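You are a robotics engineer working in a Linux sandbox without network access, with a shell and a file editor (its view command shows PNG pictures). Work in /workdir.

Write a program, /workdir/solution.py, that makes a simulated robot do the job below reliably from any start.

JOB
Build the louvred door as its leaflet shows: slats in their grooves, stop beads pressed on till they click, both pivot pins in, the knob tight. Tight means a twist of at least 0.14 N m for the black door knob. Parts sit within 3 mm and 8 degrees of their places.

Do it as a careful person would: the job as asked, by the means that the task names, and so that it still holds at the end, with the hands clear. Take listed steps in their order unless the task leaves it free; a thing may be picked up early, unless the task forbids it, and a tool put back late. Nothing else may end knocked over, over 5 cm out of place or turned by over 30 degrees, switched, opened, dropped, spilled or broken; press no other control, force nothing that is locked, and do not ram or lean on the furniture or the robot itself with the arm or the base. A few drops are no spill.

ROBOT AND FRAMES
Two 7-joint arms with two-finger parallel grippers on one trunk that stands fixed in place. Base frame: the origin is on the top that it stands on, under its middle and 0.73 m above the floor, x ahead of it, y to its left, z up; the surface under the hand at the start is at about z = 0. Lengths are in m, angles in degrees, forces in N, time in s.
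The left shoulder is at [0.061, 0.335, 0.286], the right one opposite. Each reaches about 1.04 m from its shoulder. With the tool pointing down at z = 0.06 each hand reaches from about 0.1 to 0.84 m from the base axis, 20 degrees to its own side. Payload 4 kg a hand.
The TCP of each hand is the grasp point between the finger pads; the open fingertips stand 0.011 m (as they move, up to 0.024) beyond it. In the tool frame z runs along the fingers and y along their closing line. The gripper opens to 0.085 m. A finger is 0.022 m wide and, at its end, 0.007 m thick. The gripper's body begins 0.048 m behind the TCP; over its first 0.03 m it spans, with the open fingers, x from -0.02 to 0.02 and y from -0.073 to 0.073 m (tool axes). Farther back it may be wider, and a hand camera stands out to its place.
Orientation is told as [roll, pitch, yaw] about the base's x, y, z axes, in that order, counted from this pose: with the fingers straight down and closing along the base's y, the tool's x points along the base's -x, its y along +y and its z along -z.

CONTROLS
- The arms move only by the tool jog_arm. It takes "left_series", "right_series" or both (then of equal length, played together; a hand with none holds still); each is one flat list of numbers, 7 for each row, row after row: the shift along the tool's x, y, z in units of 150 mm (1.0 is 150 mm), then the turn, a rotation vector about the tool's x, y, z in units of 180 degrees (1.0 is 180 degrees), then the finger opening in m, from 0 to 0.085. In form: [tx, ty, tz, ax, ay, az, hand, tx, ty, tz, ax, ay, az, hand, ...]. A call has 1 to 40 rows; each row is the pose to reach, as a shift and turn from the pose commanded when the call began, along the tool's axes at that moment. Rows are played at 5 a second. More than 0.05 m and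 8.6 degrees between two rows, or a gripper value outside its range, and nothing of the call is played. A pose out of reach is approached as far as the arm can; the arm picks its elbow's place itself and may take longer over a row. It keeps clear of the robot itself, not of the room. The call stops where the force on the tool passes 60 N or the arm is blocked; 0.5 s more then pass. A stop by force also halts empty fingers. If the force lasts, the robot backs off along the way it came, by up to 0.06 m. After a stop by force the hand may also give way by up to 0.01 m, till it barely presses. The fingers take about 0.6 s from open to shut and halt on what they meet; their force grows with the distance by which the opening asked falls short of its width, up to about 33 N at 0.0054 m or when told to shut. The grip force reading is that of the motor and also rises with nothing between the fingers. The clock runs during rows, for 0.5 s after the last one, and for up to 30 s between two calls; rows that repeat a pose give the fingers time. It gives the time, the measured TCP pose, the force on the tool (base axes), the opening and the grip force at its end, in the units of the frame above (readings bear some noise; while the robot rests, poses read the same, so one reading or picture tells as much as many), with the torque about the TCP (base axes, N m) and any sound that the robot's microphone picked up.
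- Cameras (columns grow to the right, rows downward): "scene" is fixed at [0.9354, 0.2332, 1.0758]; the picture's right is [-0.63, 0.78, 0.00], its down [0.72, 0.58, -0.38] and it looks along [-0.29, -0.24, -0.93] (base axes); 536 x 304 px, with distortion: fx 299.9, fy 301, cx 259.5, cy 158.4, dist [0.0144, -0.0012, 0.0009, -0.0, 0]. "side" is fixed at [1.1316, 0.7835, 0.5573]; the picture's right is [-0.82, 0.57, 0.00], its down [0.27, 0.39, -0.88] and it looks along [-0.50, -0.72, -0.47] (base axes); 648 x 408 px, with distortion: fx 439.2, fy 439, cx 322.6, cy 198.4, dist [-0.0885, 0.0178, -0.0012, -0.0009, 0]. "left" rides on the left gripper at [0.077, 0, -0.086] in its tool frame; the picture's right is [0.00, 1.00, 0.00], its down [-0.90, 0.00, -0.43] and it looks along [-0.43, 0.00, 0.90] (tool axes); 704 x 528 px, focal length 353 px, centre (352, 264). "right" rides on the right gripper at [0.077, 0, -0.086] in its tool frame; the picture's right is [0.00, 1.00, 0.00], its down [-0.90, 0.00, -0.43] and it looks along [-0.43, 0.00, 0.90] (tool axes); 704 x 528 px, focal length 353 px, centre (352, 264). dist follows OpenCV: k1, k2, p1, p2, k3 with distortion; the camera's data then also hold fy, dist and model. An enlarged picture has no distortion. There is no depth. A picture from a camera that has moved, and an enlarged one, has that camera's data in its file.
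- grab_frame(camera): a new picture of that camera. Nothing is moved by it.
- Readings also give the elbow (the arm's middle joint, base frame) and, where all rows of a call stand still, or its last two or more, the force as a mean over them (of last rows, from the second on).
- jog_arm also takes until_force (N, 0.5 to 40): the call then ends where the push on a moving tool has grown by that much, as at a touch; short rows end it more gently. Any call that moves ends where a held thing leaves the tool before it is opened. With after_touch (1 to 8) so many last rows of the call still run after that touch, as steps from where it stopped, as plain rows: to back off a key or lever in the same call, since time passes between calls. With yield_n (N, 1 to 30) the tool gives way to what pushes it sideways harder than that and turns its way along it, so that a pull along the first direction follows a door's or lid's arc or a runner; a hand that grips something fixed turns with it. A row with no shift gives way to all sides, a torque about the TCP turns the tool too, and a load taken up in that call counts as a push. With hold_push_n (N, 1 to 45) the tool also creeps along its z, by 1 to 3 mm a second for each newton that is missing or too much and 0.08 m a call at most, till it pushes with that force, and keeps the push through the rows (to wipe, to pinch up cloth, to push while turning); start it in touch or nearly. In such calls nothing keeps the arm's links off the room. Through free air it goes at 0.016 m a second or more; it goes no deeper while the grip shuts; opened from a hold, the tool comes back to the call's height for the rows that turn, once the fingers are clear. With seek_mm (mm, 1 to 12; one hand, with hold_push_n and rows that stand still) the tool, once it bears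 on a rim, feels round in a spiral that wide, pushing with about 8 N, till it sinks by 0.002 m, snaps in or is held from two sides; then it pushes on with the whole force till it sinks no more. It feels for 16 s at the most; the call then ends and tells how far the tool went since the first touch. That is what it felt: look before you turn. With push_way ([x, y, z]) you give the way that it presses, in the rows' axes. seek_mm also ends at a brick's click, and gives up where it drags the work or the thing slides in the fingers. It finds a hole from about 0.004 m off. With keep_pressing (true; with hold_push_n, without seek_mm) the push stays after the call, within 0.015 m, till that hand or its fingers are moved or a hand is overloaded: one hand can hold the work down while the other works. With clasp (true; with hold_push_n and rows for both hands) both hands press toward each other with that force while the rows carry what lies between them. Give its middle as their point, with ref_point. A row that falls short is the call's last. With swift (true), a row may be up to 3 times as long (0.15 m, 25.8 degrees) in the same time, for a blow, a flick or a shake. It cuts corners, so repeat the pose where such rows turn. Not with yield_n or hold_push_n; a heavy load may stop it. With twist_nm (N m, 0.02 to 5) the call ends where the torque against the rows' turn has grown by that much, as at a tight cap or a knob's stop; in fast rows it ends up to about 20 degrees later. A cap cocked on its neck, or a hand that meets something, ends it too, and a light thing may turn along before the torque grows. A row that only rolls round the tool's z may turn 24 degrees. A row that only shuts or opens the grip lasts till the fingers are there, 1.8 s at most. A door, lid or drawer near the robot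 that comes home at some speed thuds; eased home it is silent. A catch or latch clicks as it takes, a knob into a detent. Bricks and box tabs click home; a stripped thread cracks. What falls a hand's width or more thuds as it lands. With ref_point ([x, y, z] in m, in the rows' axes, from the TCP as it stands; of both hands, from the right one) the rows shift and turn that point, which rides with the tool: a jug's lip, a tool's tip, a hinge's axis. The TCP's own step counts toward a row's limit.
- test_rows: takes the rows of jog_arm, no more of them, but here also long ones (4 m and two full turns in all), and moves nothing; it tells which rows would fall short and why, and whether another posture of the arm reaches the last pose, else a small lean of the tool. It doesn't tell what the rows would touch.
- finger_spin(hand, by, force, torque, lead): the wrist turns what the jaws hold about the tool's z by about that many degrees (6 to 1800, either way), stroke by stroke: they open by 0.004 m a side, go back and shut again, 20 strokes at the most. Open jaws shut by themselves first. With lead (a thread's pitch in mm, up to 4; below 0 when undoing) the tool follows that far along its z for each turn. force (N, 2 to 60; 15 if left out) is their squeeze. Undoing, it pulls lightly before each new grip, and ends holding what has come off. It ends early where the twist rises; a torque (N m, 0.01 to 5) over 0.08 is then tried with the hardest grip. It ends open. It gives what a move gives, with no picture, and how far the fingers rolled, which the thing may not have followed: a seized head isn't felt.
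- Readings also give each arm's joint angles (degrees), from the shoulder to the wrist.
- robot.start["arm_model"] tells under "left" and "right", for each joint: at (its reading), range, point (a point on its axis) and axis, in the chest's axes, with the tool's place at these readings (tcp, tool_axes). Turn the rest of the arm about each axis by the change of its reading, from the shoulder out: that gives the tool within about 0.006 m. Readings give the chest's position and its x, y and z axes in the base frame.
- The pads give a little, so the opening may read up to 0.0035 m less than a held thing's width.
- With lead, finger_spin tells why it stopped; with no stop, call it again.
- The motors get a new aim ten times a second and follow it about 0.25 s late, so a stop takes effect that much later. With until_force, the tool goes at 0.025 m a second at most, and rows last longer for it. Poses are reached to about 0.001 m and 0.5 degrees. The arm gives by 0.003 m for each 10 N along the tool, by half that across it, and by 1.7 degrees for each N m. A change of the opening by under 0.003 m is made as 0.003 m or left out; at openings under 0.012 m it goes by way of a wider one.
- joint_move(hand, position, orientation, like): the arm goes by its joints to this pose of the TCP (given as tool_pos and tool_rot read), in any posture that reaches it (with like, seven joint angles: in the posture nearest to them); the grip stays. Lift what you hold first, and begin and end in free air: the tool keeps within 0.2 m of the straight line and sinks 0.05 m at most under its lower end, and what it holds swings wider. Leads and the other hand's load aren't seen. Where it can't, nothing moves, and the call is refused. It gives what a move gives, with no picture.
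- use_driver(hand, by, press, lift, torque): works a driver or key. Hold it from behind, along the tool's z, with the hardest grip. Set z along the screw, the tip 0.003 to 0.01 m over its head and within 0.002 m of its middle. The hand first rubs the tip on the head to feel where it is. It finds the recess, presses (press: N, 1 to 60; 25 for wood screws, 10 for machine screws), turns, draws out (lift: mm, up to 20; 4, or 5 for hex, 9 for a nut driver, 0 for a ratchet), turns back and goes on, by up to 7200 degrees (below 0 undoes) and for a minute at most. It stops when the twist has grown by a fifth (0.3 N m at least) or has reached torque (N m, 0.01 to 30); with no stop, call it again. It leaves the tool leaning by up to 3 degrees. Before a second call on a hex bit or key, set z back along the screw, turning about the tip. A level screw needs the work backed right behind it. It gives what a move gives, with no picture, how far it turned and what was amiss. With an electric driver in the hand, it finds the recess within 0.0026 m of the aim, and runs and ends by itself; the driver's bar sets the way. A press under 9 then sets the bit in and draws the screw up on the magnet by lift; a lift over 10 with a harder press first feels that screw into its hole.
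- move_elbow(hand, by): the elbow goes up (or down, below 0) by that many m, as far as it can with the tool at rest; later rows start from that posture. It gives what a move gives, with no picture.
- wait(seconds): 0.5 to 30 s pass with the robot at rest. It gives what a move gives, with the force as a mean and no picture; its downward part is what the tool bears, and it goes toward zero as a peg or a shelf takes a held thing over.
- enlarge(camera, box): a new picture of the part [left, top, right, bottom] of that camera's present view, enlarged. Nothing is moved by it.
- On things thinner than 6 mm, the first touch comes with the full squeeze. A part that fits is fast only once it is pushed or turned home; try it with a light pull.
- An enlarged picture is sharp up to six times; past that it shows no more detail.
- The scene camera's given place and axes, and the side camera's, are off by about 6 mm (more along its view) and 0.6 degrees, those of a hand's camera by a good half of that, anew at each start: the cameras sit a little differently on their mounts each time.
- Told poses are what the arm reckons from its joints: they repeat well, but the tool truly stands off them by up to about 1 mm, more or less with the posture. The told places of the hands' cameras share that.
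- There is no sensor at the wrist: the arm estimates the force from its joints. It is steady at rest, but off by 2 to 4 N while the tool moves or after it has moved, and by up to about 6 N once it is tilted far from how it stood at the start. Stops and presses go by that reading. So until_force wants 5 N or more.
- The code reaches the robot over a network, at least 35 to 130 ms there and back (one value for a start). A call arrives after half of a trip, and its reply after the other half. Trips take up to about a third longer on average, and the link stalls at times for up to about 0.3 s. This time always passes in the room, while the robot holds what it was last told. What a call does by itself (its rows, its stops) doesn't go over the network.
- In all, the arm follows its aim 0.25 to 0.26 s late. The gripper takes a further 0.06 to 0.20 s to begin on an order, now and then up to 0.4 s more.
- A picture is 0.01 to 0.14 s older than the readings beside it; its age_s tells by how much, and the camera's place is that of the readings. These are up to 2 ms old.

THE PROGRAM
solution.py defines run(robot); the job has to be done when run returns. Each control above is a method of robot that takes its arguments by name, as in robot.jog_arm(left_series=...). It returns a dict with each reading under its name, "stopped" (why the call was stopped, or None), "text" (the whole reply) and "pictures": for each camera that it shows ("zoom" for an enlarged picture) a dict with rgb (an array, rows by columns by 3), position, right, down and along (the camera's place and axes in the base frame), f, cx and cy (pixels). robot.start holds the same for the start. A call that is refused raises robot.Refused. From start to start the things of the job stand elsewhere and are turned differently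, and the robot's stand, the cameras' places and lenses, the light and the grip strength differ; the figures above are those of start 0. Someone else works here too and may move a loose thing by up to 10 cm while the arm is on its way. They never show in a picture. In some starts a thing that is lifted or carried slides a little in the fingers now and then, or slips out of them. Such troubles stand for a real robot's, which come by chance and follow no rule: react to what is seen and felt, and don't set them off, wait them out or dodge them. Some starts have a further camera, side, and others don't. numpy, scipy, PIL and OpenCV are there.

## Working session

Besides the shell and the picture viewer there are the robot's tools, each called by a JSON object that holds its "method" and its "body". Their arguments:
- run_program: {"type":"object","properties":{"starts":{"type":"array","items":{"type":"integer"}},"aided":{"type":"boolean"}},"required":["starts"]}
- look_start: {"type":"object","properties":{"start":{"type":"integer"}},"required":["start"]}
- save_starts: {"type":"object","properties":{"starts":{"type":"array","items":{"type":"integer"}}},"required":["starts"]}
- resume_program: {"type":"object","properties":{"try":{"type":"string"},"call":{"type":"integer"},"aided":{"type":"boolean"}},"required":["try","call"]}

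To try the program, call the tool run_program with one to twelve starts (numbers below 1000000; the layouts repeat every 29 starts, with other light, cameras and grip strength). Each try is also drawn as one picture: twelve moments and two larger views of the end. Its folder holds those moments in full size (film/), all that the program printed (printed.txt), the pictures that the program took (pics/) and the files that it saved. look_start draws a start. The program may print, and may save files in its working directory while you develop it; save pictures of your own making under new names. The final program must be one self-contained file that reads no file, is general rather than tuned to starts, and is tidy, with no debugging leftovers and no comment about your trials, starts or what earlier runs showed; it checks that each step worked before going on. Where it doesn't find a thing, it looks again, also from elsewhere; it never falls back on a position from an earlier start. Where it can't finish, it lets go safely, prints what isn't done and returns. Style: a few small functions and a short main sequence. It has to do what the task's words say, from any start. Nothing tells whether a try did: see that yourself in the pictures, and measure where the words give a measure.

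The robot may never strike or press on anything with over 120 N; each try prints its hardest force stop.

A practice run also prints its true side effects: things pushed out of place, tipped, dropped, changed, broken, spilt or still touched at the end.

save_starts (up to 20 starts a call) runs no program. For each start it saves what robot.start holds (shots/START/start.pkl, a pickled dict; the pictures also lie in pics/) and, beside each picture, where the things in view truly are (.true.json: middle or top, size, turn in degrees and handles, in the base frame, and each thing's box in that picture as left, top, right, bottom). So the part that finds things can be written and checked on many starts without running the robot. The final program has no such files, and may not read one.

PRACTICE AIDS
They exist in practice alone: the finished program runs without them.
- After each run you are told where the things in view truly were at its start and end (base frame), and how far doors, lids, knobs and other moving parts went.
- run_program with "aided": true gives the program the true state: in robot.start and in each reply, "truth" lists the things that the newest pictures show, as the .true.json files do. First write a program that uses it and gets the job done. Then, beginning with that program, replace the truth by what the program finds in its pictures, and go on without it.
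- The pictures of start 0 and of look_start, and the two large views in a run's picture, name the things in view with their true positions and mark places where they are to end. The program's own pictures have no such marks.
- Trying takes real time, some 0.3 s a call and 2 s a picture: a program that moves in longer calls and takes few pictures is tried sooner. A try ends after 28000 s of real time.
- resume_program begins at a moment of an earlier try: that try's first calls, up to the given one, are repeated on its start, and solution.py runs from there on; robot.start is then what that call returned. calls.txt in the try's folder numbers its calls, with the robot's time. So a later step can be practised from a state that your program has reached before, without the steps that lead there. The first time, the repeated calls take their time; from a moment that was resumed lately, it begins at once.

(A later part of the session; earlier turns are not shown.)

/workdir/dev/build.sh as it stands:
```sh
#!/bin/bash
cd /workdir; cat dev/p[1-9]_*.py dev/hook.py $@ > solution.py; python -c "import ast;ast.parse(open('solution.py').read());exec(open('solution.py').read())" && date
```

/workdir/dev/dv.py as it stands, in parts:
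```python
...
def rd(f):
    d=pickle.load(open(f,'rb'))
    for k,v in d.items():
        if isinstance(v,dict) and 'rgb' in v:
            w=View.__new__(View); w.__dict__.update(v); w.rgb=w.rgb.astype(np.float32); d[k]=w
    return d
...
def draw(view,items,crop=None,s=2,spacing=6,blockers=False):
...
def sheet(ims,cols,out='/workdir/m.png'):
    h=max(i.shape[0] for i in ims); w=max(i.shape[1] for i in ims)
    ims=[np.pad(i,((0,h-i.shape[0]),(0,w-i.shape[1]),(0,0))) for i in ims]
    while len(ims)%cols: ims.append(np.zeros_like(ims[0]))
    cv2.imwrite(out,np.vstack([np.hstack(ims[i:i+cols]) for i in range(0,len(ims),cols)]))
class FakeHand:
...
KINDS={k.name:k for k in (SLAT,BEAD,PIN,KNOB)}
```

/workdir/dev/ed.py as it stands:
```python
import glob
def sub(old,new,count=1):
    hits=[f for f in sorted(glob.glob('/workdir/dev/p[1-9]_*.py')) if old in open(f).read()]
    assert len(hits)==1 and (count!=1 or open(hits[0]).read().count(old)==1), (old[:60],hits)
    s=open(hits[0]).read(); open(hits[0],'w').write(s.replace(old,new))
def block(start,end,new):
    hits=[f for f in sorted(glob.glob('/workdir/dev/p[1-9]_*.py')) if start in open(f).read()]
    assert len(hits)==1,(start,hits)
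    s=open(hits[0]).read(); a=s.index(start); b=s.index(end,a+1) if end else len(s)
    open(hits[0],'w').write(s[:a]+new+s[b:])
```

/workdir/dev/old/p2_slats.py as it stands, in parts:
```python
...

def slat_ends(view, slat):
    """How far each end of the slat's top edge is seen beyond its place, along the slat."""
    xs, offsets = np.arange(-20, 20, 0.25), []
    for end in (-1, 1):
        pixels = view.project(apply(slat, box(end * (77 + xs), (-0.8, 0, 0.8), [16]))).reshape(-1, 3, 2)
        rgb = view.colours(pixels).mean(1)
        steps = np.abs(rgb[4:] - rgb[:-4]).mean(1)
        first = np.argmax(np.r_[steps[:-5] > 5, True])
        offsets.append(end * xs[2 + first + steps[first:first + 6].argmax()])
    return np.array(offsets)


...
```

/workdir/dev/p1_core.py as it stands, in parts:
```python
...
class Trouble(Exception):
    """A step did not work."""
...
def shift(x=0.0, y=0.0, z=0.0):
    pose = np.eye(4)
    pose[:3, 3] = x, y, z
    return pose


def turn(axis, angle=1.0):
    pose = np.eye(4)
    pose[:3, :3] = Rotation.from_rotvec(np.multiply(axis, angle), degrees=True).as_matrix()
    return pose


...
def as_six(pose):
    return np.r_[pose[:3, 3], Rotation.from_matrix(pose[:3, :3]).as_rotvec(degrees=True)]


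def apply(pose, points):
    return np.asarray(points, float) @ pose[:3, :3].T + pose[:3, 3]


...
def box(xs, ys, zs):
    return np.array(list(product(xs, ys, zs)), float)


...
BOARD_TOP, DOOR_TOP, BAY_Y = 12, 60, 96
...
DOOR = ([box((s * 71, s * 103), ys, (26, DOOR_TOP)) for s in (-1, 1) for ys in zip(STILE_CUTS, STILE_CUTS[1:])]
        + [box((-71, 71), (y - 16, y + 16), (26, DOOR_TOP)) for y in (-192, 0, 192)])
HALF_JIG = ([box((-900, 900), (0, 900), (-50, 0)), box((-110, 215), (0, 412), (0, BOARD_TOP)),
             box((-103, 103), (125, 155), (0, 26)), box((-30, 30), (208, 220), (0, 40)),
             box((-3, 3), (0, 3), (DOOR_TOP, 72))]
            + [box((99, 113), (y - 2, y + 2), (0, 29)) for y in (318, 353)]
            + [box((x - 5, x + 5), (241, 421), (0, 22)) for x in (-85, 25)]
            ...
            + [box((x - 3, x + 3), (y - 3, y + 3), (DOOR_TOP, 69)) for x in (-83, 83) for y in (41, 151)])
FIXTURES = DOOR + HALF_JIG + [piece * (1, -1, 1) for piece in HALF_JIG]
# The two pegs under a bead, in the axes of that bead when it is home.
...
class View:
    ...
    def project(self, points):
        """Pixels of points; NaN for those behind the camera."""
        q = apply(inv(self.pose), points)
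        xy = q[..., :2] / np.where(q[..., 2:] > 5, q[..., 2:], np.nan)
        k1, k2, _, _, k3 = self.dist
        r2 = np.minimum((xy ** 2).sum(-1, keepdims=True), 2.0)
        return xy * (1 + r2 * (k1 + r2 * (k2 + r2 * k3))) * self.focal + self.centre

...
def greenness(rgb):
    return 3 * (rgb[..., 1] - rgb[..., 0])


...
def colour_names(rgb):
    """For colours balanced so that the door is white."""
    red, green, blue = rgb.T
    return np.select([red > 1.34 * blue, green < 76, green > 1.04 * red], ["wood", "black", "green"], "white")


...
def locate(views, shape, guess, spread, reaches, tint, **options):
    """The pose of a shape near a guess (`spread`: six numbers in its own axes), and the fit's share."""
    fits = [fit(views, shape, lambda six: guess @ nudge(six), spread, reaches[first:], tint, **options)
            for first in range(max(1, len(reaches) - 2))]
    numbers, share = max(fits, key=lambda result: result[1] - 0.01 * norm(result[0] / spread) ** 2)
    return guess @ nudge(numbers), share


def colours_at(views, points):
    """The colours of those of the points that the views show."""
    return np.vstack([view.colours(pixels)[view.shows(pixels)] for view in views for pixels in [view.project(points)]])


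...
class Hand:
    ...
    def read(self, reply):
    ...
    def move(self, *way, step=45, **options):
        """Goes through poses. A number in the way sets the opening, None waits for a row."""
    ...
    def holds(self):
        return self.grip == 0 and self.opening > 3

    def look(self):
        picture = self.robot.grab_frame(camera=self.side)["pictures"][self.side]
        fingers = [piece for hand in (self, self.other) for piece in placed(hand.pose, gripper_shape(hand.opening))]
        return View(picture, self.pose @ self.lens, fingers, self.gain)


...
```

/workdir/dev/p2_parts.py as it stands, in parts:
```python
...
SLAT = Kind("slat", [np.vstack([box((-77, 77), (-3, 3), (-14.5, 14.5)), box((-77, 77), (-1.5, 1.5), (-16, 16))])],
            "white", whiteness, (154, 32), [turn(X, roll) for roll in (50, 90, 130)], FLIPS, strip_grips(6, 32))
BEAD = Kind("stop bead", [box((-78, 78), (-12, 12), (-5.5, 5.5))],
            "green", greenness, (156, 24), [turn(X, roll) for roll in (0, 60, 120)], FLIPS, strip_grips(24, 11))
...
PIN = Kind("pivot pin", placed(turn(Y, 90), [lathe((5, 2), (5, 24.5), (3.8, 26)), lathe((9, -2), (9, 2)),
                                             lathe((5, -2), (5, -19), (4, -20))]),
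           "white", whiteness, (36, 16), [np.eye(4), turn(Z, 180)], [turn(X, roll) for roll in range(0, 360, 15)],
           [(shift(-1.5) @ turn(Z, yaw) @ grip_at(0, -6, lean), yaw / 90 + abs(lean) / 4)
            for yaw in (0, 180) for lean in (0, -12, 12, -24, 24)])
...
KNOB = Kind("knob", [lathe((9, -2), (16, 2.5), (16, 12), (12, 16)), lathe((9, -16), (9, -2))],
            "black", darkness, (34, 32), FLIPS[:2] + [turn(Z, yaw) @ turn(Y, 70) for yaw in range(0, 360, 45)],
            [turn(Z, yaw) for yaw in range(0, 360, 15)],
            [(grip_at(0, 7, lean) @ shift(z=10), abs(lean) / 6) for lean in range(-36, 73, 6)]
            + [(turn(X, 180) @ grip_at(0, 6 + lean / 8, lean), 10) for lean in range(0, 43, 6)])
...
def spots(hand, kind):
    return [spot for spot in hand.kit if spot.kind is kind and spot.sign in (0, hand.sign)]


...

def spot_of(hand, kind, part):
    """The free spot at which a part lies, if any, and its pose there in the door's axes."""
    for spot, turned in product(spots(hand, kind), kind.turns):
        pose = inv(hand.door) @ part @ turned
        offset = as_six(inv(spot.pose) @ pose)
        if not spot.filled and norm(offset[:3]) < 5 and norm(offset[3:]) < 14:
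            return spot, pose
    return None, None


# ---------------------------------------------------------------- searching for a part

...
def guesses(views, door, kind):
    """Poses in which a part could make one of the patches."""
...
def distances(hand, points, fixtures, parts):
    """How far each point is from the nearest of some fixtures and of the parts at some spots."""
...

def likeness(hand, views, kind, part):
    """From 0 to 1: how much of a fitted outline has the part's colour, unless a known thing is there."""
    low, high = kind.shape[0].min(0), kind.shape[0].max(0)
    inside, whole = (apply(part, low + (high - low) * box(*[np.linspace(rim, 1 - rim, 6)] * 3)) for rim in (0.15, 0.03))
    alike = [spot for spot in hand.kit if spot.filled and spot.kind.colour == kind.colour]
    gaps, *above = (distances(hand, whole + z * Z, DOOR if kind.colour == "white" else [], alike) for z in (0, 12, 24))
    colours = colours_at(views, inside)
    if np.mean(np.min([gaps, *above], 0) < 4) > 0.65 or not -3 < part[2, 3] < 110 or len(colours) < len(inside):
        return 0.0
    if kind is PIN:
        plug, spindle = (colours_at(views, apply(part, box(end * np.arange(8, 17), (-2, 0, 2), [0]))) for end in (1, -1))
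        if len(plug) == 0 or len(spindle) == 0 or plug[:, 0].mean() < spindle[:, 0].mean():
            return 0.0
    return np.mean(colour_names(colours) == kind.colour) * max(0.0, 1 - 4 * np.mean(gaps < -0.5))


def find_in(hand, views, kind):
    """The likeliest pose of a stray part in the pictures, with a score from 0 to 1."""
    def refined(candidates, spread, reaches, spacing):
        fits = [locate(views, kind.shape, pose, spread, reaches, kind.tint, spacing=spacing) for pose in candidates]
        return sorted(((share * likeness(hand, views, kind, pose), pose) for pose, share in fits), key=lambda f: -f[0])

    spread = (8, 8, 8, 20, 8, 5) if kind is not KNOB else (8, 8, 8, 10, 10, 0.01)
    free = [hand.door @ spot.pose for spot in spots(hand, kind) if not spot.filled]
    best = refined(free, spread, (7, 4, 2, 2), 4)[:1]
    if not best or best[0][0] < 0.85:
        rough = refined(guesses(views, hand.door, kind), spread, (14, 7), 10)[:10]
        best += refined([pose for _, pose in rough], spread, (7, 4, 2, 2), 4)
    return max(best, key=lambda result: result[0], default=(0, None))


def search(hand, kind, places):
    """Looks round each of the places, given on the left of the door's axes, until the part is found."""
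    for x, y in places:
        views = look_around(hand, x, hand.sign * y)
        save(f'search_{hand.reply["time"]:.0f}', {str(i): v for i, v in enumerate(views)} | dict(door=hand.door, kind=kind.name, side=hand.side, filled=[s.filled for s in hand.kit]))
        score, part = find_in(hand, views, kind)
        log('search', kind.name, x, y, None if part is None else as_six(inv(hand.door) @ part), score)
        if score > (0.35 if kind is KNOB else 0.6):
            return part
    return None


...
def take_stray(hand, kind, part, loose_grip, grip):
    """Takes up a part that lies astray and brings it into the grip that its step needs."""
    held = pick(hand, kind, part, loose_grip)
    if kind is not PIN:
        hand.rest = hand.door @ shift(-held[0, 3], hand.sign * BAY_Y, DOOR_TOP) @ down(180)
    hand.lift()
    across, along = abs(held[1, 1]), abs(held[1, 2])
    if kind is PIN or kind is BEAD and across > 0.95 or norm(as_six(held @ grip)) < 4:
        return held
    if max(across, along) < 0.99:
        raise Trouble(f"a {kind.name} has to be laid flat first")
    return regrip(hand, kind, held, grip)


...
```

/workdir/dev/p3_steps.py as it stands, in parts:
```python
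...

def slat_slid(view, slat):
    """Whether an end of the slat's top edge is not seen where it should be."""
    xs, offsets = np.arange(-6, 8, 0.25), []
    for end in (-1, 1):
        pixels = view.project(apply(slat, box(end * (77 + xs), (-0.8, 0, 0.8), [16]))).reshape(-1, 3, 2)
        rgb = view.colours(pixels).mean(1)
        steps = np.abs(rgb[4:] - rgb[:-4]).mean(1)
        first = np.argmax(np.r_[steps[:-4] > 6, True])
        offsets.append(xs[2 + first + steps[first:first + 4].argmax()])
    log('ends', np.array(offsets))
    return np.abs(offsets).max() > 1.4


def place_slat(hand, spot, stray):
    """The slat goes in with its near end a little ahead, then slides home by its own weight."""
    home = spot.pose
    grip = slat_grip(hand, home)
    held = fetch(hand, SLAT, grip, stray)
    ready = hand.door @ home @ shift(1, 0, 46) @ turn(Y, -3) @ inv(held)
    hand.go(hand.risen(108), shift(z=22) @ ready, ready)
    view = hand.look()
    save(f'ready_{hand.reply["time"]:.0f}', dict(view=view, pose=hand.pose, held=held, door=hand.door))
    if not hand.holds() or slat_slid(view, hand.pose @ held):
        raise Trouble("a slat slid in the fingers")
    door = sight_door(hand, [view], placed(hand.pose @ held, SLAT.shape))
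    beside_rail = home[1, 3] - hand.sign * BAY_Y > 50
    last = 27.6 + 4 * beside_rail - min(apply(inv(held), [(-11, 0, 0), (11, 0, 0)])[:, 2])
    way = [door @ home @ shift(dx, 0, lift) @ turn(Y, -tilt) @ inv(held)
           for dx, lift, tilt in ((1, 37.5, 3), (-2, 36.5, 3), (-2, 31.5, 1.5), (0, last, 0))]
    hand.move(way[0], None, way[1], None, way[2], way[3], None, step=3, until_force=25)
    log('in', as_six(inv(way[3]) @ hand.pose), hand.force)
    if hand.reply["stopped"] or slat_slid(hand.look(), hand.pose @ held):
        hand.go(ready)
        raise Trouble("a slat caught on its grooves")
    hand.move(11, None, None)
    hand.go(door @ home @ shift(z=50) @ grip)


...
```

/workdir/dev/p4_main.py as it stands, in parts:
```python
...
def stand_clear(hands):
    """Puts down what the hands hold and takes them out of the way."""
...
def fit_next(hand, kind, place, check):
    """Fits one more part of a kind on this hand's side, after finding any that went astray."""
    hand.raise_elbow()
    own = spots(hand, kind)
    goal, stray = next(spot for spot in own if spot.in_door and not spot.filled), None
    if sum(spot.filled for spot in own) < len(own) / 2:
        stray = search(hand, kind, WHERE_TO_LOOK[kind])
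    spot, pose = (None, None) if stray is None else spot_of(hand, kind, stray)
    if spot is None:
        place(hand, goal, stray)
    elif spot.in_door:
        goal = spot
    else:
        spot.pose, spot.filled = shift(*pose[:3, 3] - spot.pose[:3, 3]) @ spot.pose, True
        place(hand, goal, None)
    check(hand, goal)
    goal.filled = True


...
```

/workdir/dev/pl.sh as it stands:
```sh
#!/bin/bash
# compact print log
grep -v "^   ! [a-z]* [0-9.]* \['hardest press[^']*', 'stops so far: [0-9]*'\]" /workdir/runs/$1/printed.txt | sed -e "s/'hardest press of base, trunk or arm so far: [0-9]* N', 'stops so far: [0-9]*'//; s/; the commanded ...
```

View /workdir/m.png

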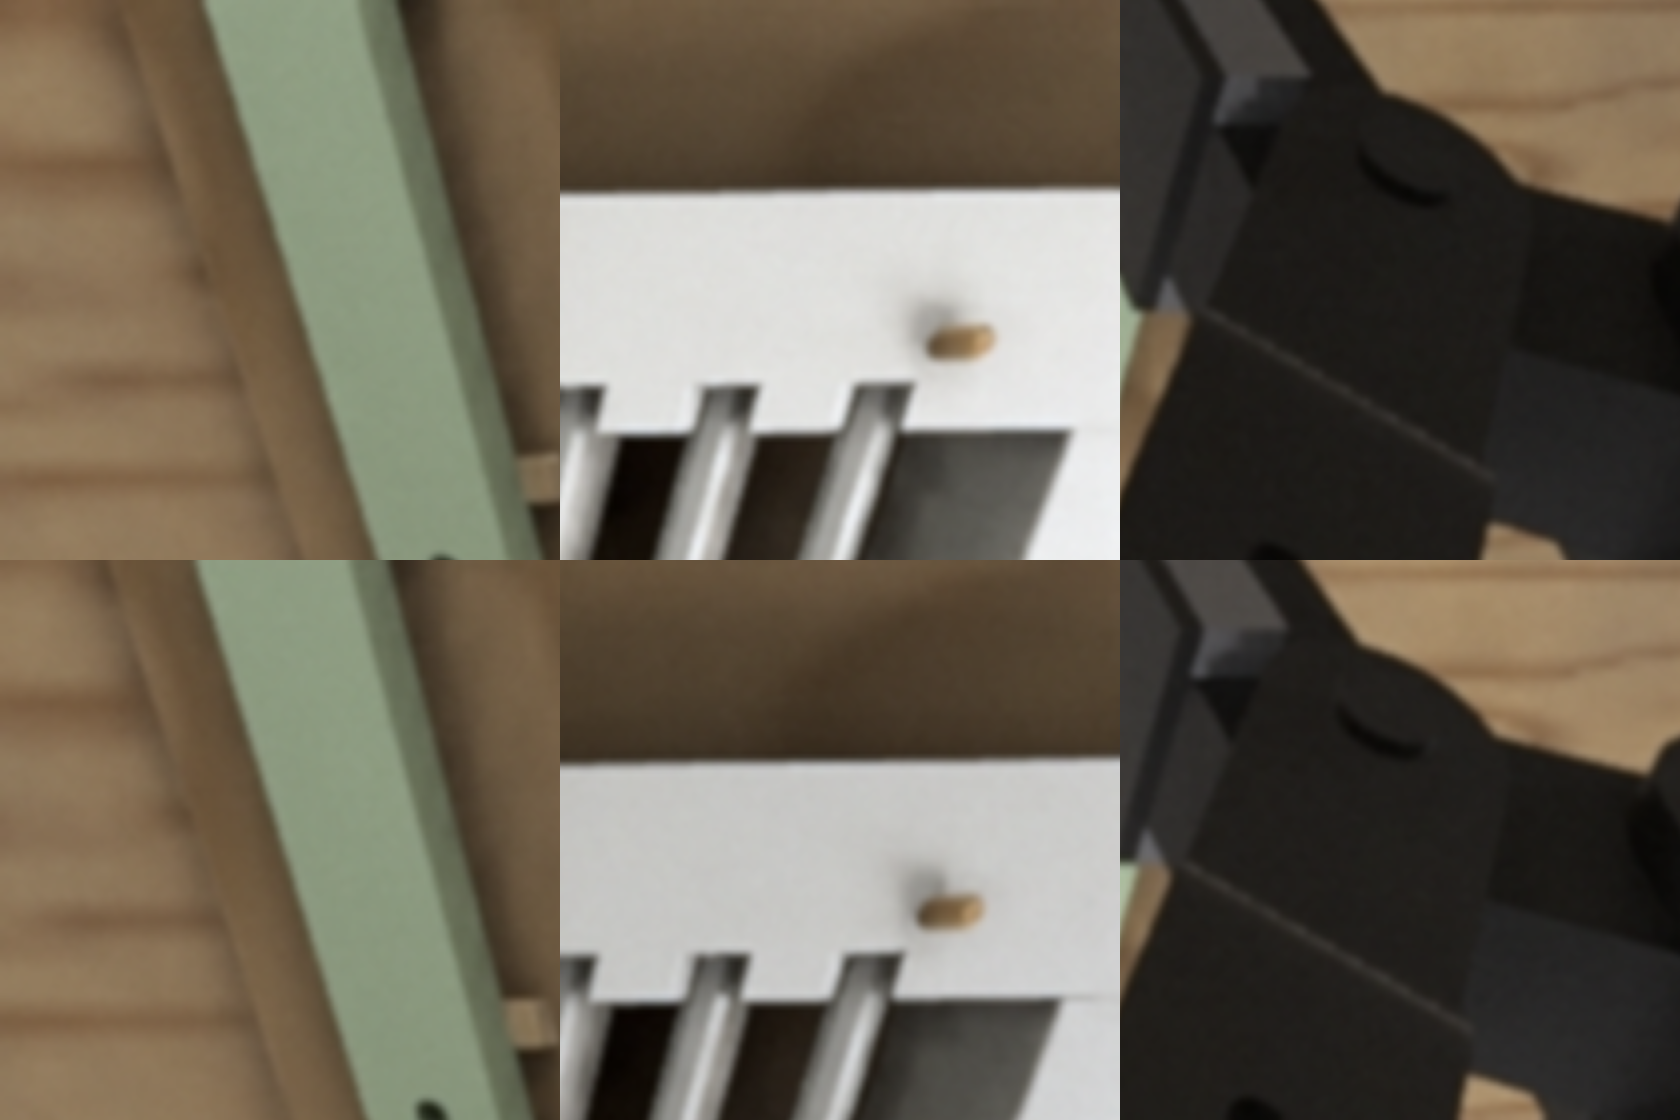

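```bash
cd /workdir; dev/pl.sh 018_start9 150 | sed -n 6,32p; dev/pl.sh 018_start5 150 | grep -B7 -A1 "trying again" | head -36; cat > dev/t12.py <<'EOF'
exec(open('/workdir/dev/dv.py').read())
key=lambda f:int(f.split('_')[-1][:-4])
def exg(rgb): return 1.5*(2*rgb[...,1]-rgb[...,0]-rgb[...,2])
def mix(rgb): return 3*(rgb[...,1]-0.6*rgb[...,0]-0.4*rgb[...,2])
for f in sorted(glob.glob('/workdir/runs/01[78]_start*/bead_*')):
    d=rd(f); p=d['pose']@d['held']; print(f[14:],end=' ')
    for t in (greenness,exg,mix):
        found,share=locate([d['view']],BEAD.shape,p@shift(3,0,1)@turn(Y,2),(3,2,3,6,4,0.5),(24,12,6,2),t,spacing=5); print(np.round(as_six(inv(p)@found)[[0,1,2,4]],1),round(share,2),end=' | ')
    print()
EOF
python dev/t12.py
```

```text
elbow [72.1, 25.5, 41.3, 124.2, 6.8, 11.4, -43.5] [65.7, 23.8, 32.4, 124.0, 27.3, 12.6, -63.6] 54.5
elbow [47.3, 29.9, 33.3, 92.7, -17.8, 63.0, -99.1] [41.0, 28.5, 23.4, 92.5, -12.3, 61.7, -104.0] 59.3
right mount [ 4.24 -0.4   4.97 -0.18  0.13  0.09] door [484.93 -89.94   0.     0.     0.    -0.  ] 0.97
park right [-26.9, 19.6, -2.5, 94.4, 1.0, 66.4, 24.1] False
KEEP calibrated 68.1
== fit_next ['left', 'slat', '', ''] 68.1
pick slat [-0.05  0.    0.44 -0.02  0.23] 1.0
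grip 6.1 [ 0.12  0.19 -0.1  -0.36 -0.1   0.03]
ends [-0.5  0. ]
door [-0.18  0.02  0.28 -0.   -0.01  0.04] 0.86
in [-0.91 -0.19 -0.02  0.14 -0.02  0.09] [-1.3 -1.7  0.3]
ends [-0.25  6.5 ]
a slat caught on its grooves; trying again
park right [-27.1, 19.2, -2.5, 95.2, 0.8, 65.5, 24.3] False
park left [-9.4, 14.9, -11.7, 101.6, 3.7, 64.1, -3.8] False
== fit_next ['left', 'slat', '', ''] 97.6
elbow [2.9, 30.1, -32.6, 89.4, 17.0, 65.7, 51.0] [8.3, 28.3, -23.6, 89.7, 11.9, 64.7, 55.4] 103.4
door [-0.14  0.28  0.03 -0.01  0.01  0.14] 0.94
search slat 0 230 [-29.2  255.66  28.49  -0.31  -0.04  -0.03] 0.95
pick slat [-0.1   0.02  0.13 -0.13  0.26] 0.93
grip 6.1 [-0.17  0.03 -0.43  0.06 -0.2  -0.09]
ends [-0.5  -0.25]
door [-0.85  0.83  0.38 -0.01 -0.01  0.14] 0.94
in [-1.12 -0.27 -0.03  0.09 -0.1  -0.19] [ 1.6 -1.3  0.8]
ends [-0.75  6.75]
a slat caught on its grooves; trying again
park right [-27.0, 19.2, -2.5, 95.2, 0.8, 65.5, 24.3] False
in [-0.18 -0.01  0.24 -0.03 -0.06 -0.19] [-0.2 -0.3  1.7]
ends [ 0.   -0.25]
home [ 0.27 -0.18  1.41 -0.33 -0.29  0.  ] 0.76
== fit_next ['left', 'slat', '', ''] 146.0
pick slat [-0.46  0.33  0.32  0.03 -0.04] 1.0
grip 6.1 [ 0.38 -0.1  -0.36 -0.19 -0.   -0.2 ]
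ends [-1.75  0.5 ]
a slat slid in the fingers; trying again
park right [-12.9, 28.9, 3.4, 79.6, -1.4, 71.3, 16.3] False
--
elbow [-2.3, 39.9, -33.2, 72.7, 21.7, 73.3, 59.6] [8.3, 36.4, -12.2, 73.3, 7.8, 70.8, 69.5] 175.4
elbow [31.3, 37.3, 29.9, 74.6, -18.5, 72.5, -91.1] [26.5, 36.3, 20.8, 74.2, -12.8, 71.5, -95.2] 183.4
door [-0.37 -0.1   0.21  0.   -0.02  0.19] 0.88
search slat 0 230 [-28.71 404.14  29.59  -0.6   -0.53  -0.42] 0.94
pick slat [-1.46  1.52  0.43  0.1   0.03] 0.96
grip 6.1 [ 0.51  0.18 -0.53 -0.01  0.1  -0.06]
ends [-2.75 -0.5 ]
a slat slid in the fingers; trying again
park right [-13.3, 29.2, 3.4, 79.1, -1.9, 72.1, 16.3] False
--
park right [-6.4, 29.3, 13.8, 79.5, -6.8, 72.1, 20.4] False
KEEP pins 595.3
== fit_knob ['', ''] 595.3
elbow [24.2, 64.4, 43.0, 26.2, -34.9, 69.7, -97.2] [16.8, 62.6, 4.0, 25.5, 3.8, 66.9, -106.7] 604.1
door [-1.08  0.61 -0.08  0.    0.   -0.21] 0.83
search knob 281.97 98.63 [280.79 -96.97   1.3    0.72   0.88  26.56] 0.92
park right [-22.5, 29.9, -11.6, 78.9, 5.8, 71.7, 10.8] False
the knob cannot be gripped; trying again
park left [-7.8, 27.1, -2.9, 82.7, 1.5, 70.2, 4.8] False
park right [-22.2, 30.2, -11.4, 78.5, 5.8, 72.3, 10.2] False
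== fit_knob ['', ''] 635.0
door [-1.11  0.56 -0.27  0.    0.   -0.19] 0.58
search knob 282.6 96.89 [280.85 -96.4    1.41   4.86   2.12  26.54] 0.9
park right [-15.2, 29.1, -0.4, 79.3, 0.5, 71.6, 14.7] False
the knob cannot be gripped; trying again
park left [-7.8, 27.2, -2.8, 82.8, 1.4, 70.0, 4.4] False
017_start21/bead_344.pkl [ 0.2 -0.2 -0.3  0.1] 0.99 | [ 0.2 -0.1 -0.1 -0. ] 0.99 | [ 0.2 -0.1 -0.2  0. ] 0.96 | 
017_start21/bead_368.pkl [-0.2  0.1 -0.5  0. ] 1.0 | [-0.1  0.1 -0.2 -0.2] 0.99 | [-0.1  0.1 -0.4 -0. ] 1.0 | 
017_start21/bead_400.pkl [ 0.5 -0.6 -0.7  0.5] 0.7 | [-0.2 -0.6 -0.7  0.2] 0.99 | [-0.2 -0.6 -0.7  0.2] 1.0 | 
017_start21/bead_460.pkl [-7.7  0.8 17.1 -0.2] 0.96 | [ 0.2 -0.9  0.2  0.1] 0.99 | [ 0.3 -0.9  0.   0.2] 1.0 | 
017_start21/bead_589.pkl [-0.2  1.9  4.2 -0.3] 0.51 | [  6.9   4.4 -10.1   9.8] 0.67 | [0.5 2.2 2.5 0.5] 0.52 | 
017_start21/bead_697.pkl [ 4.5 -0.3  1.6  1.1] 0.57 | [-0.  -0.5  0.7 -0.3] 0.98 | [-0.  -0.5  0.7 -0.3] 0.99 | 
017_start21/bead_727.pkl [-1.2  0.1 -0.6  0.3] 0.95 | [-1.2  0.  -0.6  0.2] 0.99 | [-1.2  0.  -0.6  0.2] 1.0 | 
017_start4/bead_334.pkl [ 0.4 -0.5 -0.7  0. ] 1.0 | [ 0.4 -0.6 -0.7 -0. ] 1.0 | [ 0.4 -0.6 -0.7  0. ] 1.0 | 
017_start4/bead_360.pkl [ 0.   0.1 -0.7  0.1] 0.99 | [ 0.   0.1 -0.7  0. ] 1.0 | [ 0.   0.1 -0.7  0. ] 1.0 | 
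017_start4/bead_394.pkl [ 0.  -0.8 -0.4  0.3] 0.99 | [ 0.  -0.8 -0.5  0.3] 0.99 | [ 0.  -0.8 -0.5  0.3] 0.99 | 
017_start4/bead_418.pkl [-0.1 -0.6 -1.1  0.1] 0.99 | [-0.  -0.7 -1.1  0.1] 0.99 | [-0.  -0.7 -1.1  0.1] 0.99 | 
017_start5/bead_315.pkl [-0.2 -0.1  0.4 -0.5] 0.97 | [-0.2 -0.1  0.2 -0.2] 0.99 | [-0.2 -0.1  0.2 -0.3] 0.99 | 
017_start5/bead_338.pkl [-0.4  0.6 -1.8 -0. ] 0.99 | [-0.4  0.6 -1.8 -0.1] 0.99 | [-0.4  0.6 -1.8 -0.1] 1.0 | 
017_start5/bead_370.pkl [-0.1 -0.  -0.5  0.2] 0.99 | [-0.   0.  -0.3  0. ] 0.99 | [-0.   0.  -0.3  0.1] 1.0 | 
017_start5/bead_394.pkl [-0.3  0.5 -0.3 -0. ] 1.0 | [-0.2  0.4 -0.3 -0.1] 1.0 | [-0.2  0.4 -0.2 -0.1] 1.0 | 
018_start4/bead_349.pkl [-1.2  0.1 -1.4 -0. ] 0.86 | [-0.4  0.1 -1.1  0.2] 1.0 | [-0.4  0.1 -1.2  0.2] 1.0 | 
018_start4/bead_374.pkl [ 0.2  0.7 -1.   0. ] 1.0 | [ 0.2  0.7 -1.   0. ] 1.0 | [ 0.2  0.7 -1.   0. ] 1.0 | 
018_start4/bead_407.pkl [ 0.3 -0.7 -0.6  0.3] 0.99 | [ 0.3 -0.7 -0.8  0.3] 1.0 | [ 0.3 -0.7 -0.7  0.3] 1.0 | 
018_start4/bead_432.pkl [ 0.2 -0.6 -1.1  0.1] 0.99 | [ 0.2 -0.6 -1.1  0.1] 1.0 | [ 0.2 -0.6 -1.1  0.1] 0.99 | 
018_start5/bead_404.pkl [-0.1 -0.2  0.2 -0.6] 0.95 | [-0.  -0.1 -0.1 -0.2] 0.99 | [-0.  -0.1 -0.1 -0.3] 0.99 | 
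018_start5/bead_428.pkl [-0.3  0.8 -1.2 -0. ] 1.0 | [-0.4  0.8 -1.2 -0. ] 1.0 | [-0.3  0.8 -1.2 -0. ] 1.0 | 
018_start5/bead_461.pkl [ 0.1  0.2 -0.5 -0.1] 0.99 | [ 0.1  0.2 -0.7 -0. ] 0.99 | [ 0.1  0.2 -0.7  0. ] 0.99 | 
018_start5/bead_484.pkl [-0.3 -0.2 -0.6  0.1] 1.0 | [-0.2 -0.2 -0.5  0. ] 1.0 | [-0.2 -0.2 -0.5  0. ] 1.0 | 
018_start6/bead_448.pkl [ 0.2 -0.5  0.1 -0.1] 0.62 | [ 0.2 -0.4  0.1 -0.1] 0.92 | [ 0.2 -0.5  0.2 -0.2] 0.92 | 
018_start9/bead_528.pkl [ 0.3  0.7 -1.3  0.1] 0.99 | [ 0.3  0.7 -1.2  0. ] 0.99 | [ 0.3  0.7 -1.2  0. ] 0.99 | 
018_start9/bead_550.pkl [-0.2 -0.  -1.6  0.1] 1.0 | [-0.2 -0.  -1.5 -0. ] 0.99 | [-0.2 -0.  -1.5  0. ] 0.99 | 
018_start9/bead_582.pkl [-0.1 -0.2  5.4 -4.2] 0.68 | [ 0.2 -0.8 -0.  -0.1] 0.99 | [ 0.2 -0.7 -0.1  0. ] 0.99 | 
018_start9/bead_610.pkl [-0.4 -0.2 -0.2  0.1] 0.94 | [-0.2 -0.2 -0.1  0. ] 0.99 | [-0.2 -0.2 -0.1  0.1] 0.99 | 
```

```bash
cd /workdir; cat > dev/t13.py <<'EOF'
exec(open('/workdir/dev/dv.py').read())
key=lambda f:int(f.split('_')[-1][:-4])
got=[]
def log(*a): got.append(a[1])
top=[];bot=[]
for f in sorted(glob.glob('/workdir/runs/01[78]_start*/ready_*')):
    d=rd(f); p=d['pose']@d['held']; slat_slid(d['view'],p)
    if np.abs(got[-1]).max()>1.1:
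        print(f[14:],got[-1])
        for end,l in ((1,top),(-1,bot)):
            c=d['view'].project(apply(p,(end*77,0,16))).astype(int)
            l.append(draw(d['view'],[(SLAT.shape,p)],crop=(c[0]-20,c[1]-25,c[0]+20,c[1]+25),s=6,spacing=5))
print(len(got), np.percentile(np.abs(got),[50,90,95],axis=0))
sheet(top+bot,len(top))
EOF
python dev/t13.py
```

```text
017_start4/ready_215.pkl [-1.25  0.25]
017_start9/ready_102.pkl [ 1.   -3.25]
017_start9/ready_294.pkl [ 1.25 -3.75]
017_start9/ready_343.pkl [ 0.5  -2.75]
018_start5/ready_155.pkl [-1.75  0.5 ]
018_start5/ready_196.pkl [-2.75 -0.5 ]
018_start9/ready_167.pkl [ 0.   -1.25]
101 [[0.5  0.25]
 [1.   0.75]
 [1.   0.75]]
```

View /workdir/m.png

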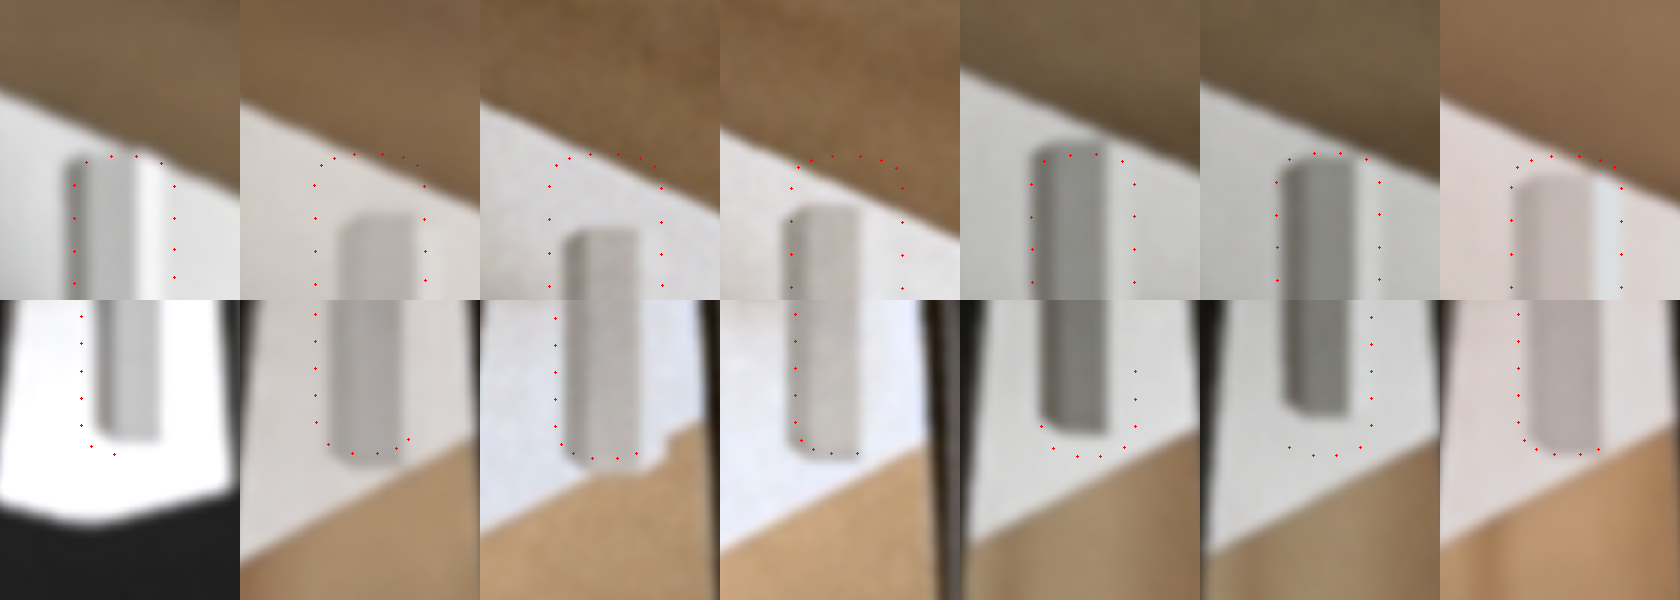

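```bash
cd /workdir; cat > /tmp/e.py <<'EOF'
exec(open('/workdir/dev/ed.py').read())
sub('''    return 3 * (rgb[..., 1] - rgb[..., 0])''','''    return rgb @ np.float32([-1.5, 3, -1.5])''')
sub('''def slat_slid(view, slat):
    """Whether an end of the slat's top edge is not seen where it should be."""''','''def slat_ends(view, slat):
    """How much farther out than expected the near and the far end of the slat's top edge are seen."""''')
sub('''    return np.abs(offsets).max() > 1.4
''','''    return np.array(offsets)
''')
sub('''    if not hand.holds() or slat_slid(view, hand.pose @ held):''','''    if not hand.holds() or np.abs(slat_ends(view, hand.pose @ held)).max() > 2:''')
sub('''    if hand.reply["stopped"] or slat_slid(hand.look(), hand.pose @ held):''','''    if hand.reply["stopped"] or np.abs(slat_ends(hand.look(), hand.pose @ held)).min() > 2:''')
block('def spot_of(','# ---------------------------------------------------------------- searching','''def spot_of(hand, kind, part):
    """The free spot at which a part lies, if any, and its offset from there."""
    for spot, turned in product(spots(hand, kind), kind.turns):
        offset = as_six(inv(hand.door @ spot.pose) @ part @ turned)
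        play = 5 if spot.in_door or kind is PIN else 14
        if not spot.filled and norm(offset[:2]) < play and abs(offset[2]) < 4.5 and norm(offset[3:]) < 14:
            return spot, offset
    return None, None


''')
sub('''    spot, pose = (None, None) if''','''    spot, offset = (None, None) if''')
sub('''        spot.pose, spot.filled = shift(*pose[:3, 3] - spot.pose[:3, 3]) @ spot.pose, True''','''        spot.pose, spot.filled = spot.pose @ shift(*offset[:2]) @ turn(Z, offset[5]), True''')
sub('''HALF_JIG = ([box((-900, 900), (0, 900), (-50, 0)), box((-110, 215), (0, 412), (0, BOARD_TOP)),
             box((-103, 103), (125, 155), (0, 26)), box((-30, 30), (208, 220), (0, 40)),
             box((-3, 3), (0, 3), (DOOR_TOP, 72))]
''','''GROUND = [box((-900, 900), (-900, 900), (-90, 0)), box((-110, 215), (-412, 412), (-90, BOARD_TOP))]
HALF_JIG = ([box((-103, 103), (125, 155), (0, 26)), box((-30, 30), (208, 220), (0, 40)),
             box((-3, 3), (0, 3), (DOOR_TOP, 72))]
''')
sub('FIXTURES = DOOR + HALF_JIG','FIXTURES = GROUND + DOOR + HALF_JIG')
block('def likeness(','def find_in','''def can_lie(hand, kind, part):
    """Whether a part could rest like this: not sunk into the table and, for the knob, not afloat."""
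    points = apply(part, np.vstack(kind.shape))
    afloat = kind is KNOB and distances(hand, points, FIXTURES, [s for s in hand.kit if s.filled]).min() > 7
    return distances(hand, points, GROUND, []).min() > -6 and part[2, 3] < 110 and not afloat


def likeness(hand, views, kind, part):
    """From 0 to 1: how much of a fitted outline has the part's colour, unless a known thing is there."""
    low, high = kind.shape[0].min(0), kind.shape[0].max(0)
    inside, whole = (apply(part, low + (high - low) * box(*[np.linspace(rim, 1 - rim, 6)] * 3)) for rim in (0.15, 0.03))
    colours = colours_at(views, inside)
    if len(colours) < len(inside) or not can_lie(hand, kind, part):
        return 0.0
    if kind is PIN:
        plug, spindle = (colours_at(views, apply(part, box(end * np.arange(8, 17), (-2, 0, 2), [0]))) for end in (1, -1))
        if len(plug) == 0 or len(spindle) == 0 or plug[:, 0].mean() < spindle[:, 0].mean():
            return 0.0
    alike = [spot for spot in hand.kit if spot.filled and spot.kind.colour == kind.colour]
    gaps = [distances(hand, whole + z * Z, DOOR if kind.colour == "white" else [], alike) for z in (0, 12, 24)]
    if np.mean(np.min(gaps, 0) < 4) > 0.65:
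        return 0.0
    return np.mean(colour_names(colours) == kind.colour) * max(0.0, 1 - 4 * np.mean(gaps[0] < -0.5))


''')
block('def find_in','def search(','''def find_in(hand, views, kind, middle):
    """The likeliest pose of a stray part near the middle of the pictures, with a score from 0 to 1."""
    def refined(candidates, reaches, spacing):
        fits = [locate(views, kind.shape, pose, spread, reaches, kind.tint, spacing=spacing)
                for pose in candidates if norm(pose[:2, 3] - middle[:2]) < 220]
        return sorted(((share * likeness(hand, views, kind, pose), pose) for pose, share in fits), key=lambda f: -f[0])

    spread = (8, 8, 8, 20, 8, 5) if kind is not KNOB else (8, 8, 8, 10, 10, 0.01)
    best = refined([hand.door @ spot.pose for spot in spots(hand, kind) if not spot.filled], (16, 7, 4, 2), 4)[:1]
    if not best or best[0][0] < 0.8:
        rough = refined(guesses(views, hand.door, kind), (14, 7), 10)[:10]
        best += refined([pose for _, pose in rough], (7, 4, 2, 2), 4)
    return max(best, key=lambda result: result[0], default=(0, None))


''')
sub('find_in(hand, views, kind)\n        log','find_in(hand, views, kind, apply(hand.door, (x, hand.sign * y, 0)))\n        log')
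sub("side=hand.side, filled=","side=hand.side, middle=apply(hand.door, (x, hand.sign * y, 0)), filled=")
sub('kind is BEAD and across > 0.95','kind is BEAD and across > 0.9')
EOF
python /tmp/e.py
cat > dev/drop.py <<'EOF'


# dev only: drop parts on purpose
_pick, _dropped, _rng = pick, {}, None
DROP = {'slat': 0.5, 'stop bead': 1.0, 'pivot pin': 1.0, 'knob': 0.6}
_fresh = [True]
def pick(hand, kind, part, grip):
    global _rng
    if _rng is None: _rng = np.random.default_rng(int(abs(hand.lens[0, 3]) * 1e4))
    held = _pick(hand, kind, part, grip)
    if _fresh[0] and not hand.other.holds():
        _fresh[0] = False
        if _rng.random() < DROP[kind.name]:
            up, side = _rng.uniform(45, 85), _rng.uniform(0, 1) ** 2 * 40
            to = hand.door[:3, 3] - hand.pose[:3, 3]; to[2] = 0
            hand.move(shift(z=up) @ hand.pose, shift(*Z * up + side * to / norm(to)) @ hand.pose, hand.opening + 7, None, None)
            hand.move(0)
            print('DROPPED', kind.name, round(up), round(side))
            raise Trouble('dropped')
    return held
_insist = insist
def insist(hands, step, *args, tries=6):
    _fresh[0] = True
    try:
        _insist(hands, step, *args, tries=min(tries, 4))
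    except Trouble as t:
        print('GAVE UP', t); stand_clear(hands)
        if step is fit_next:
            next(s for s in spots(args[0], args[1]) if s.in_door and not s.filled).filled = True
EOF
cat > dev/t14.py <<'EOF'
exec(open('/workdir/dev/dv.py').read())
key=lambda f:int(f.split('_')[-1][:-4])
for run,n in (('018_start9',9),('018_start5',4),('018_start6',3),('017_start21',6)):
    for f in sorted(glob.glob(f'/workdir/runs/{run}/search_*'),key=key)[:n]:
        d=rd(f); h=FakeHand(d); views=[d[str(i)] for i in range(3)]; k=KINDS[d['kind']]
        mid=(views[0].pose[:3,3]+views[2].pose[:3,3])/2+60*X*(k is not SLAT)
        t=time.time(); sc,p=find_in(h,views,k,mid); print(f[-25:],k.name,round(sc,2),None if p is None else as_six(inv(h.door)@p),round(time.time()-t))
EOF
python dev/t14.py; dev/build.sh dev/drop.py
```

```text
018_start9/search_114.pkl slat 0.95 [-29.21 255.68  28.46  -0.26  -0.03  -0.03] 0
018_start9/search_158.pkl slat 0.95 [-28.35 256.11  28.17  -0.7   -0.17   0.07] 0
018_start9/search_312.pkl slat 0.71 [ -35.06 -286.36   29.43    0.78    0.12   -0.01] 5
018_start9/search_345.pkl slat 0.75 [ -34.91 -285.79   30.02    2.24   -0.41    0.17] 5
018_start9/search_387.pkl slat 0.84 [ -35.29 -286.67   28.47   -0.     -0.      0.01] 0
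018_start9/search_490.pkl knob 0.77 [231.38 -47.5   14.67  -0.52   1.02  80.84] 13
018_start9/search_735.pkl knob 0.82 [231.45 -47.12  15.87  -1.69   3.53 -49.84] 10
018_start5/search_187.pkl slat 0.94 [-28.7  404.08  29.69  -0.54  -0.59  -0.45] 0
018_start5/search_227.pkl slat 0.94 [-28.43 405.82  28.66  -0.78  -0.06   0.3 ] 0
018_start5/search_373.pkl knob 0.8 [ 281.97  -98.64   12.63  134.35 -117.29    3.55] 9
018_start5/search_614.pkl knob 0.91 [280.98 -97.01  15.76 175.05  41.32  -0.74] 12
018_start6/search_310.pkl knob 0.07 [  52.11  132.63   63.38 -176.39   -0.08    3.79] 13
018_start6/search_347.pkl knob 0.93 [ 101.45 -253.15   28.03   -1.23    1.29   64.66] 13
018_start6/search_427.pkl stop bead 0.86 [188.32 127.67  24.39   2.76  -1.71 -93.93] 0
17_start21/search_293.pkl knob 0.68 [135.34 137.6   28.16  -0.95  -5.62  -0.07] 11
17_start21/search_436.pkl stop bead 0.91 [ 180.23 -125.68   24.23   -0.02    0.04   89.66] 0
17_start21/search_502.pkl stop bead 0.89 [ 181.53 -127.19   24.94   -0.42   -0.6    90.3 ] 0
17_start21/search_548.pkl stop bead 0.32 [ 173.55 -292.11   58.56   57.04  -48.53  -80.61] 3
17_start21/search_567.pkl stop bead 0.72 [ 219.97 -230.11   27.99  106.67   -2.37   -2.21] 3
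17_start21/search_626.pkl stop bead 0.8 [ 181.12 -126.67   32.71   68.96  -67.6   -69.71] 3
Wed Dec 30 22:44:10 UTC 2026
```

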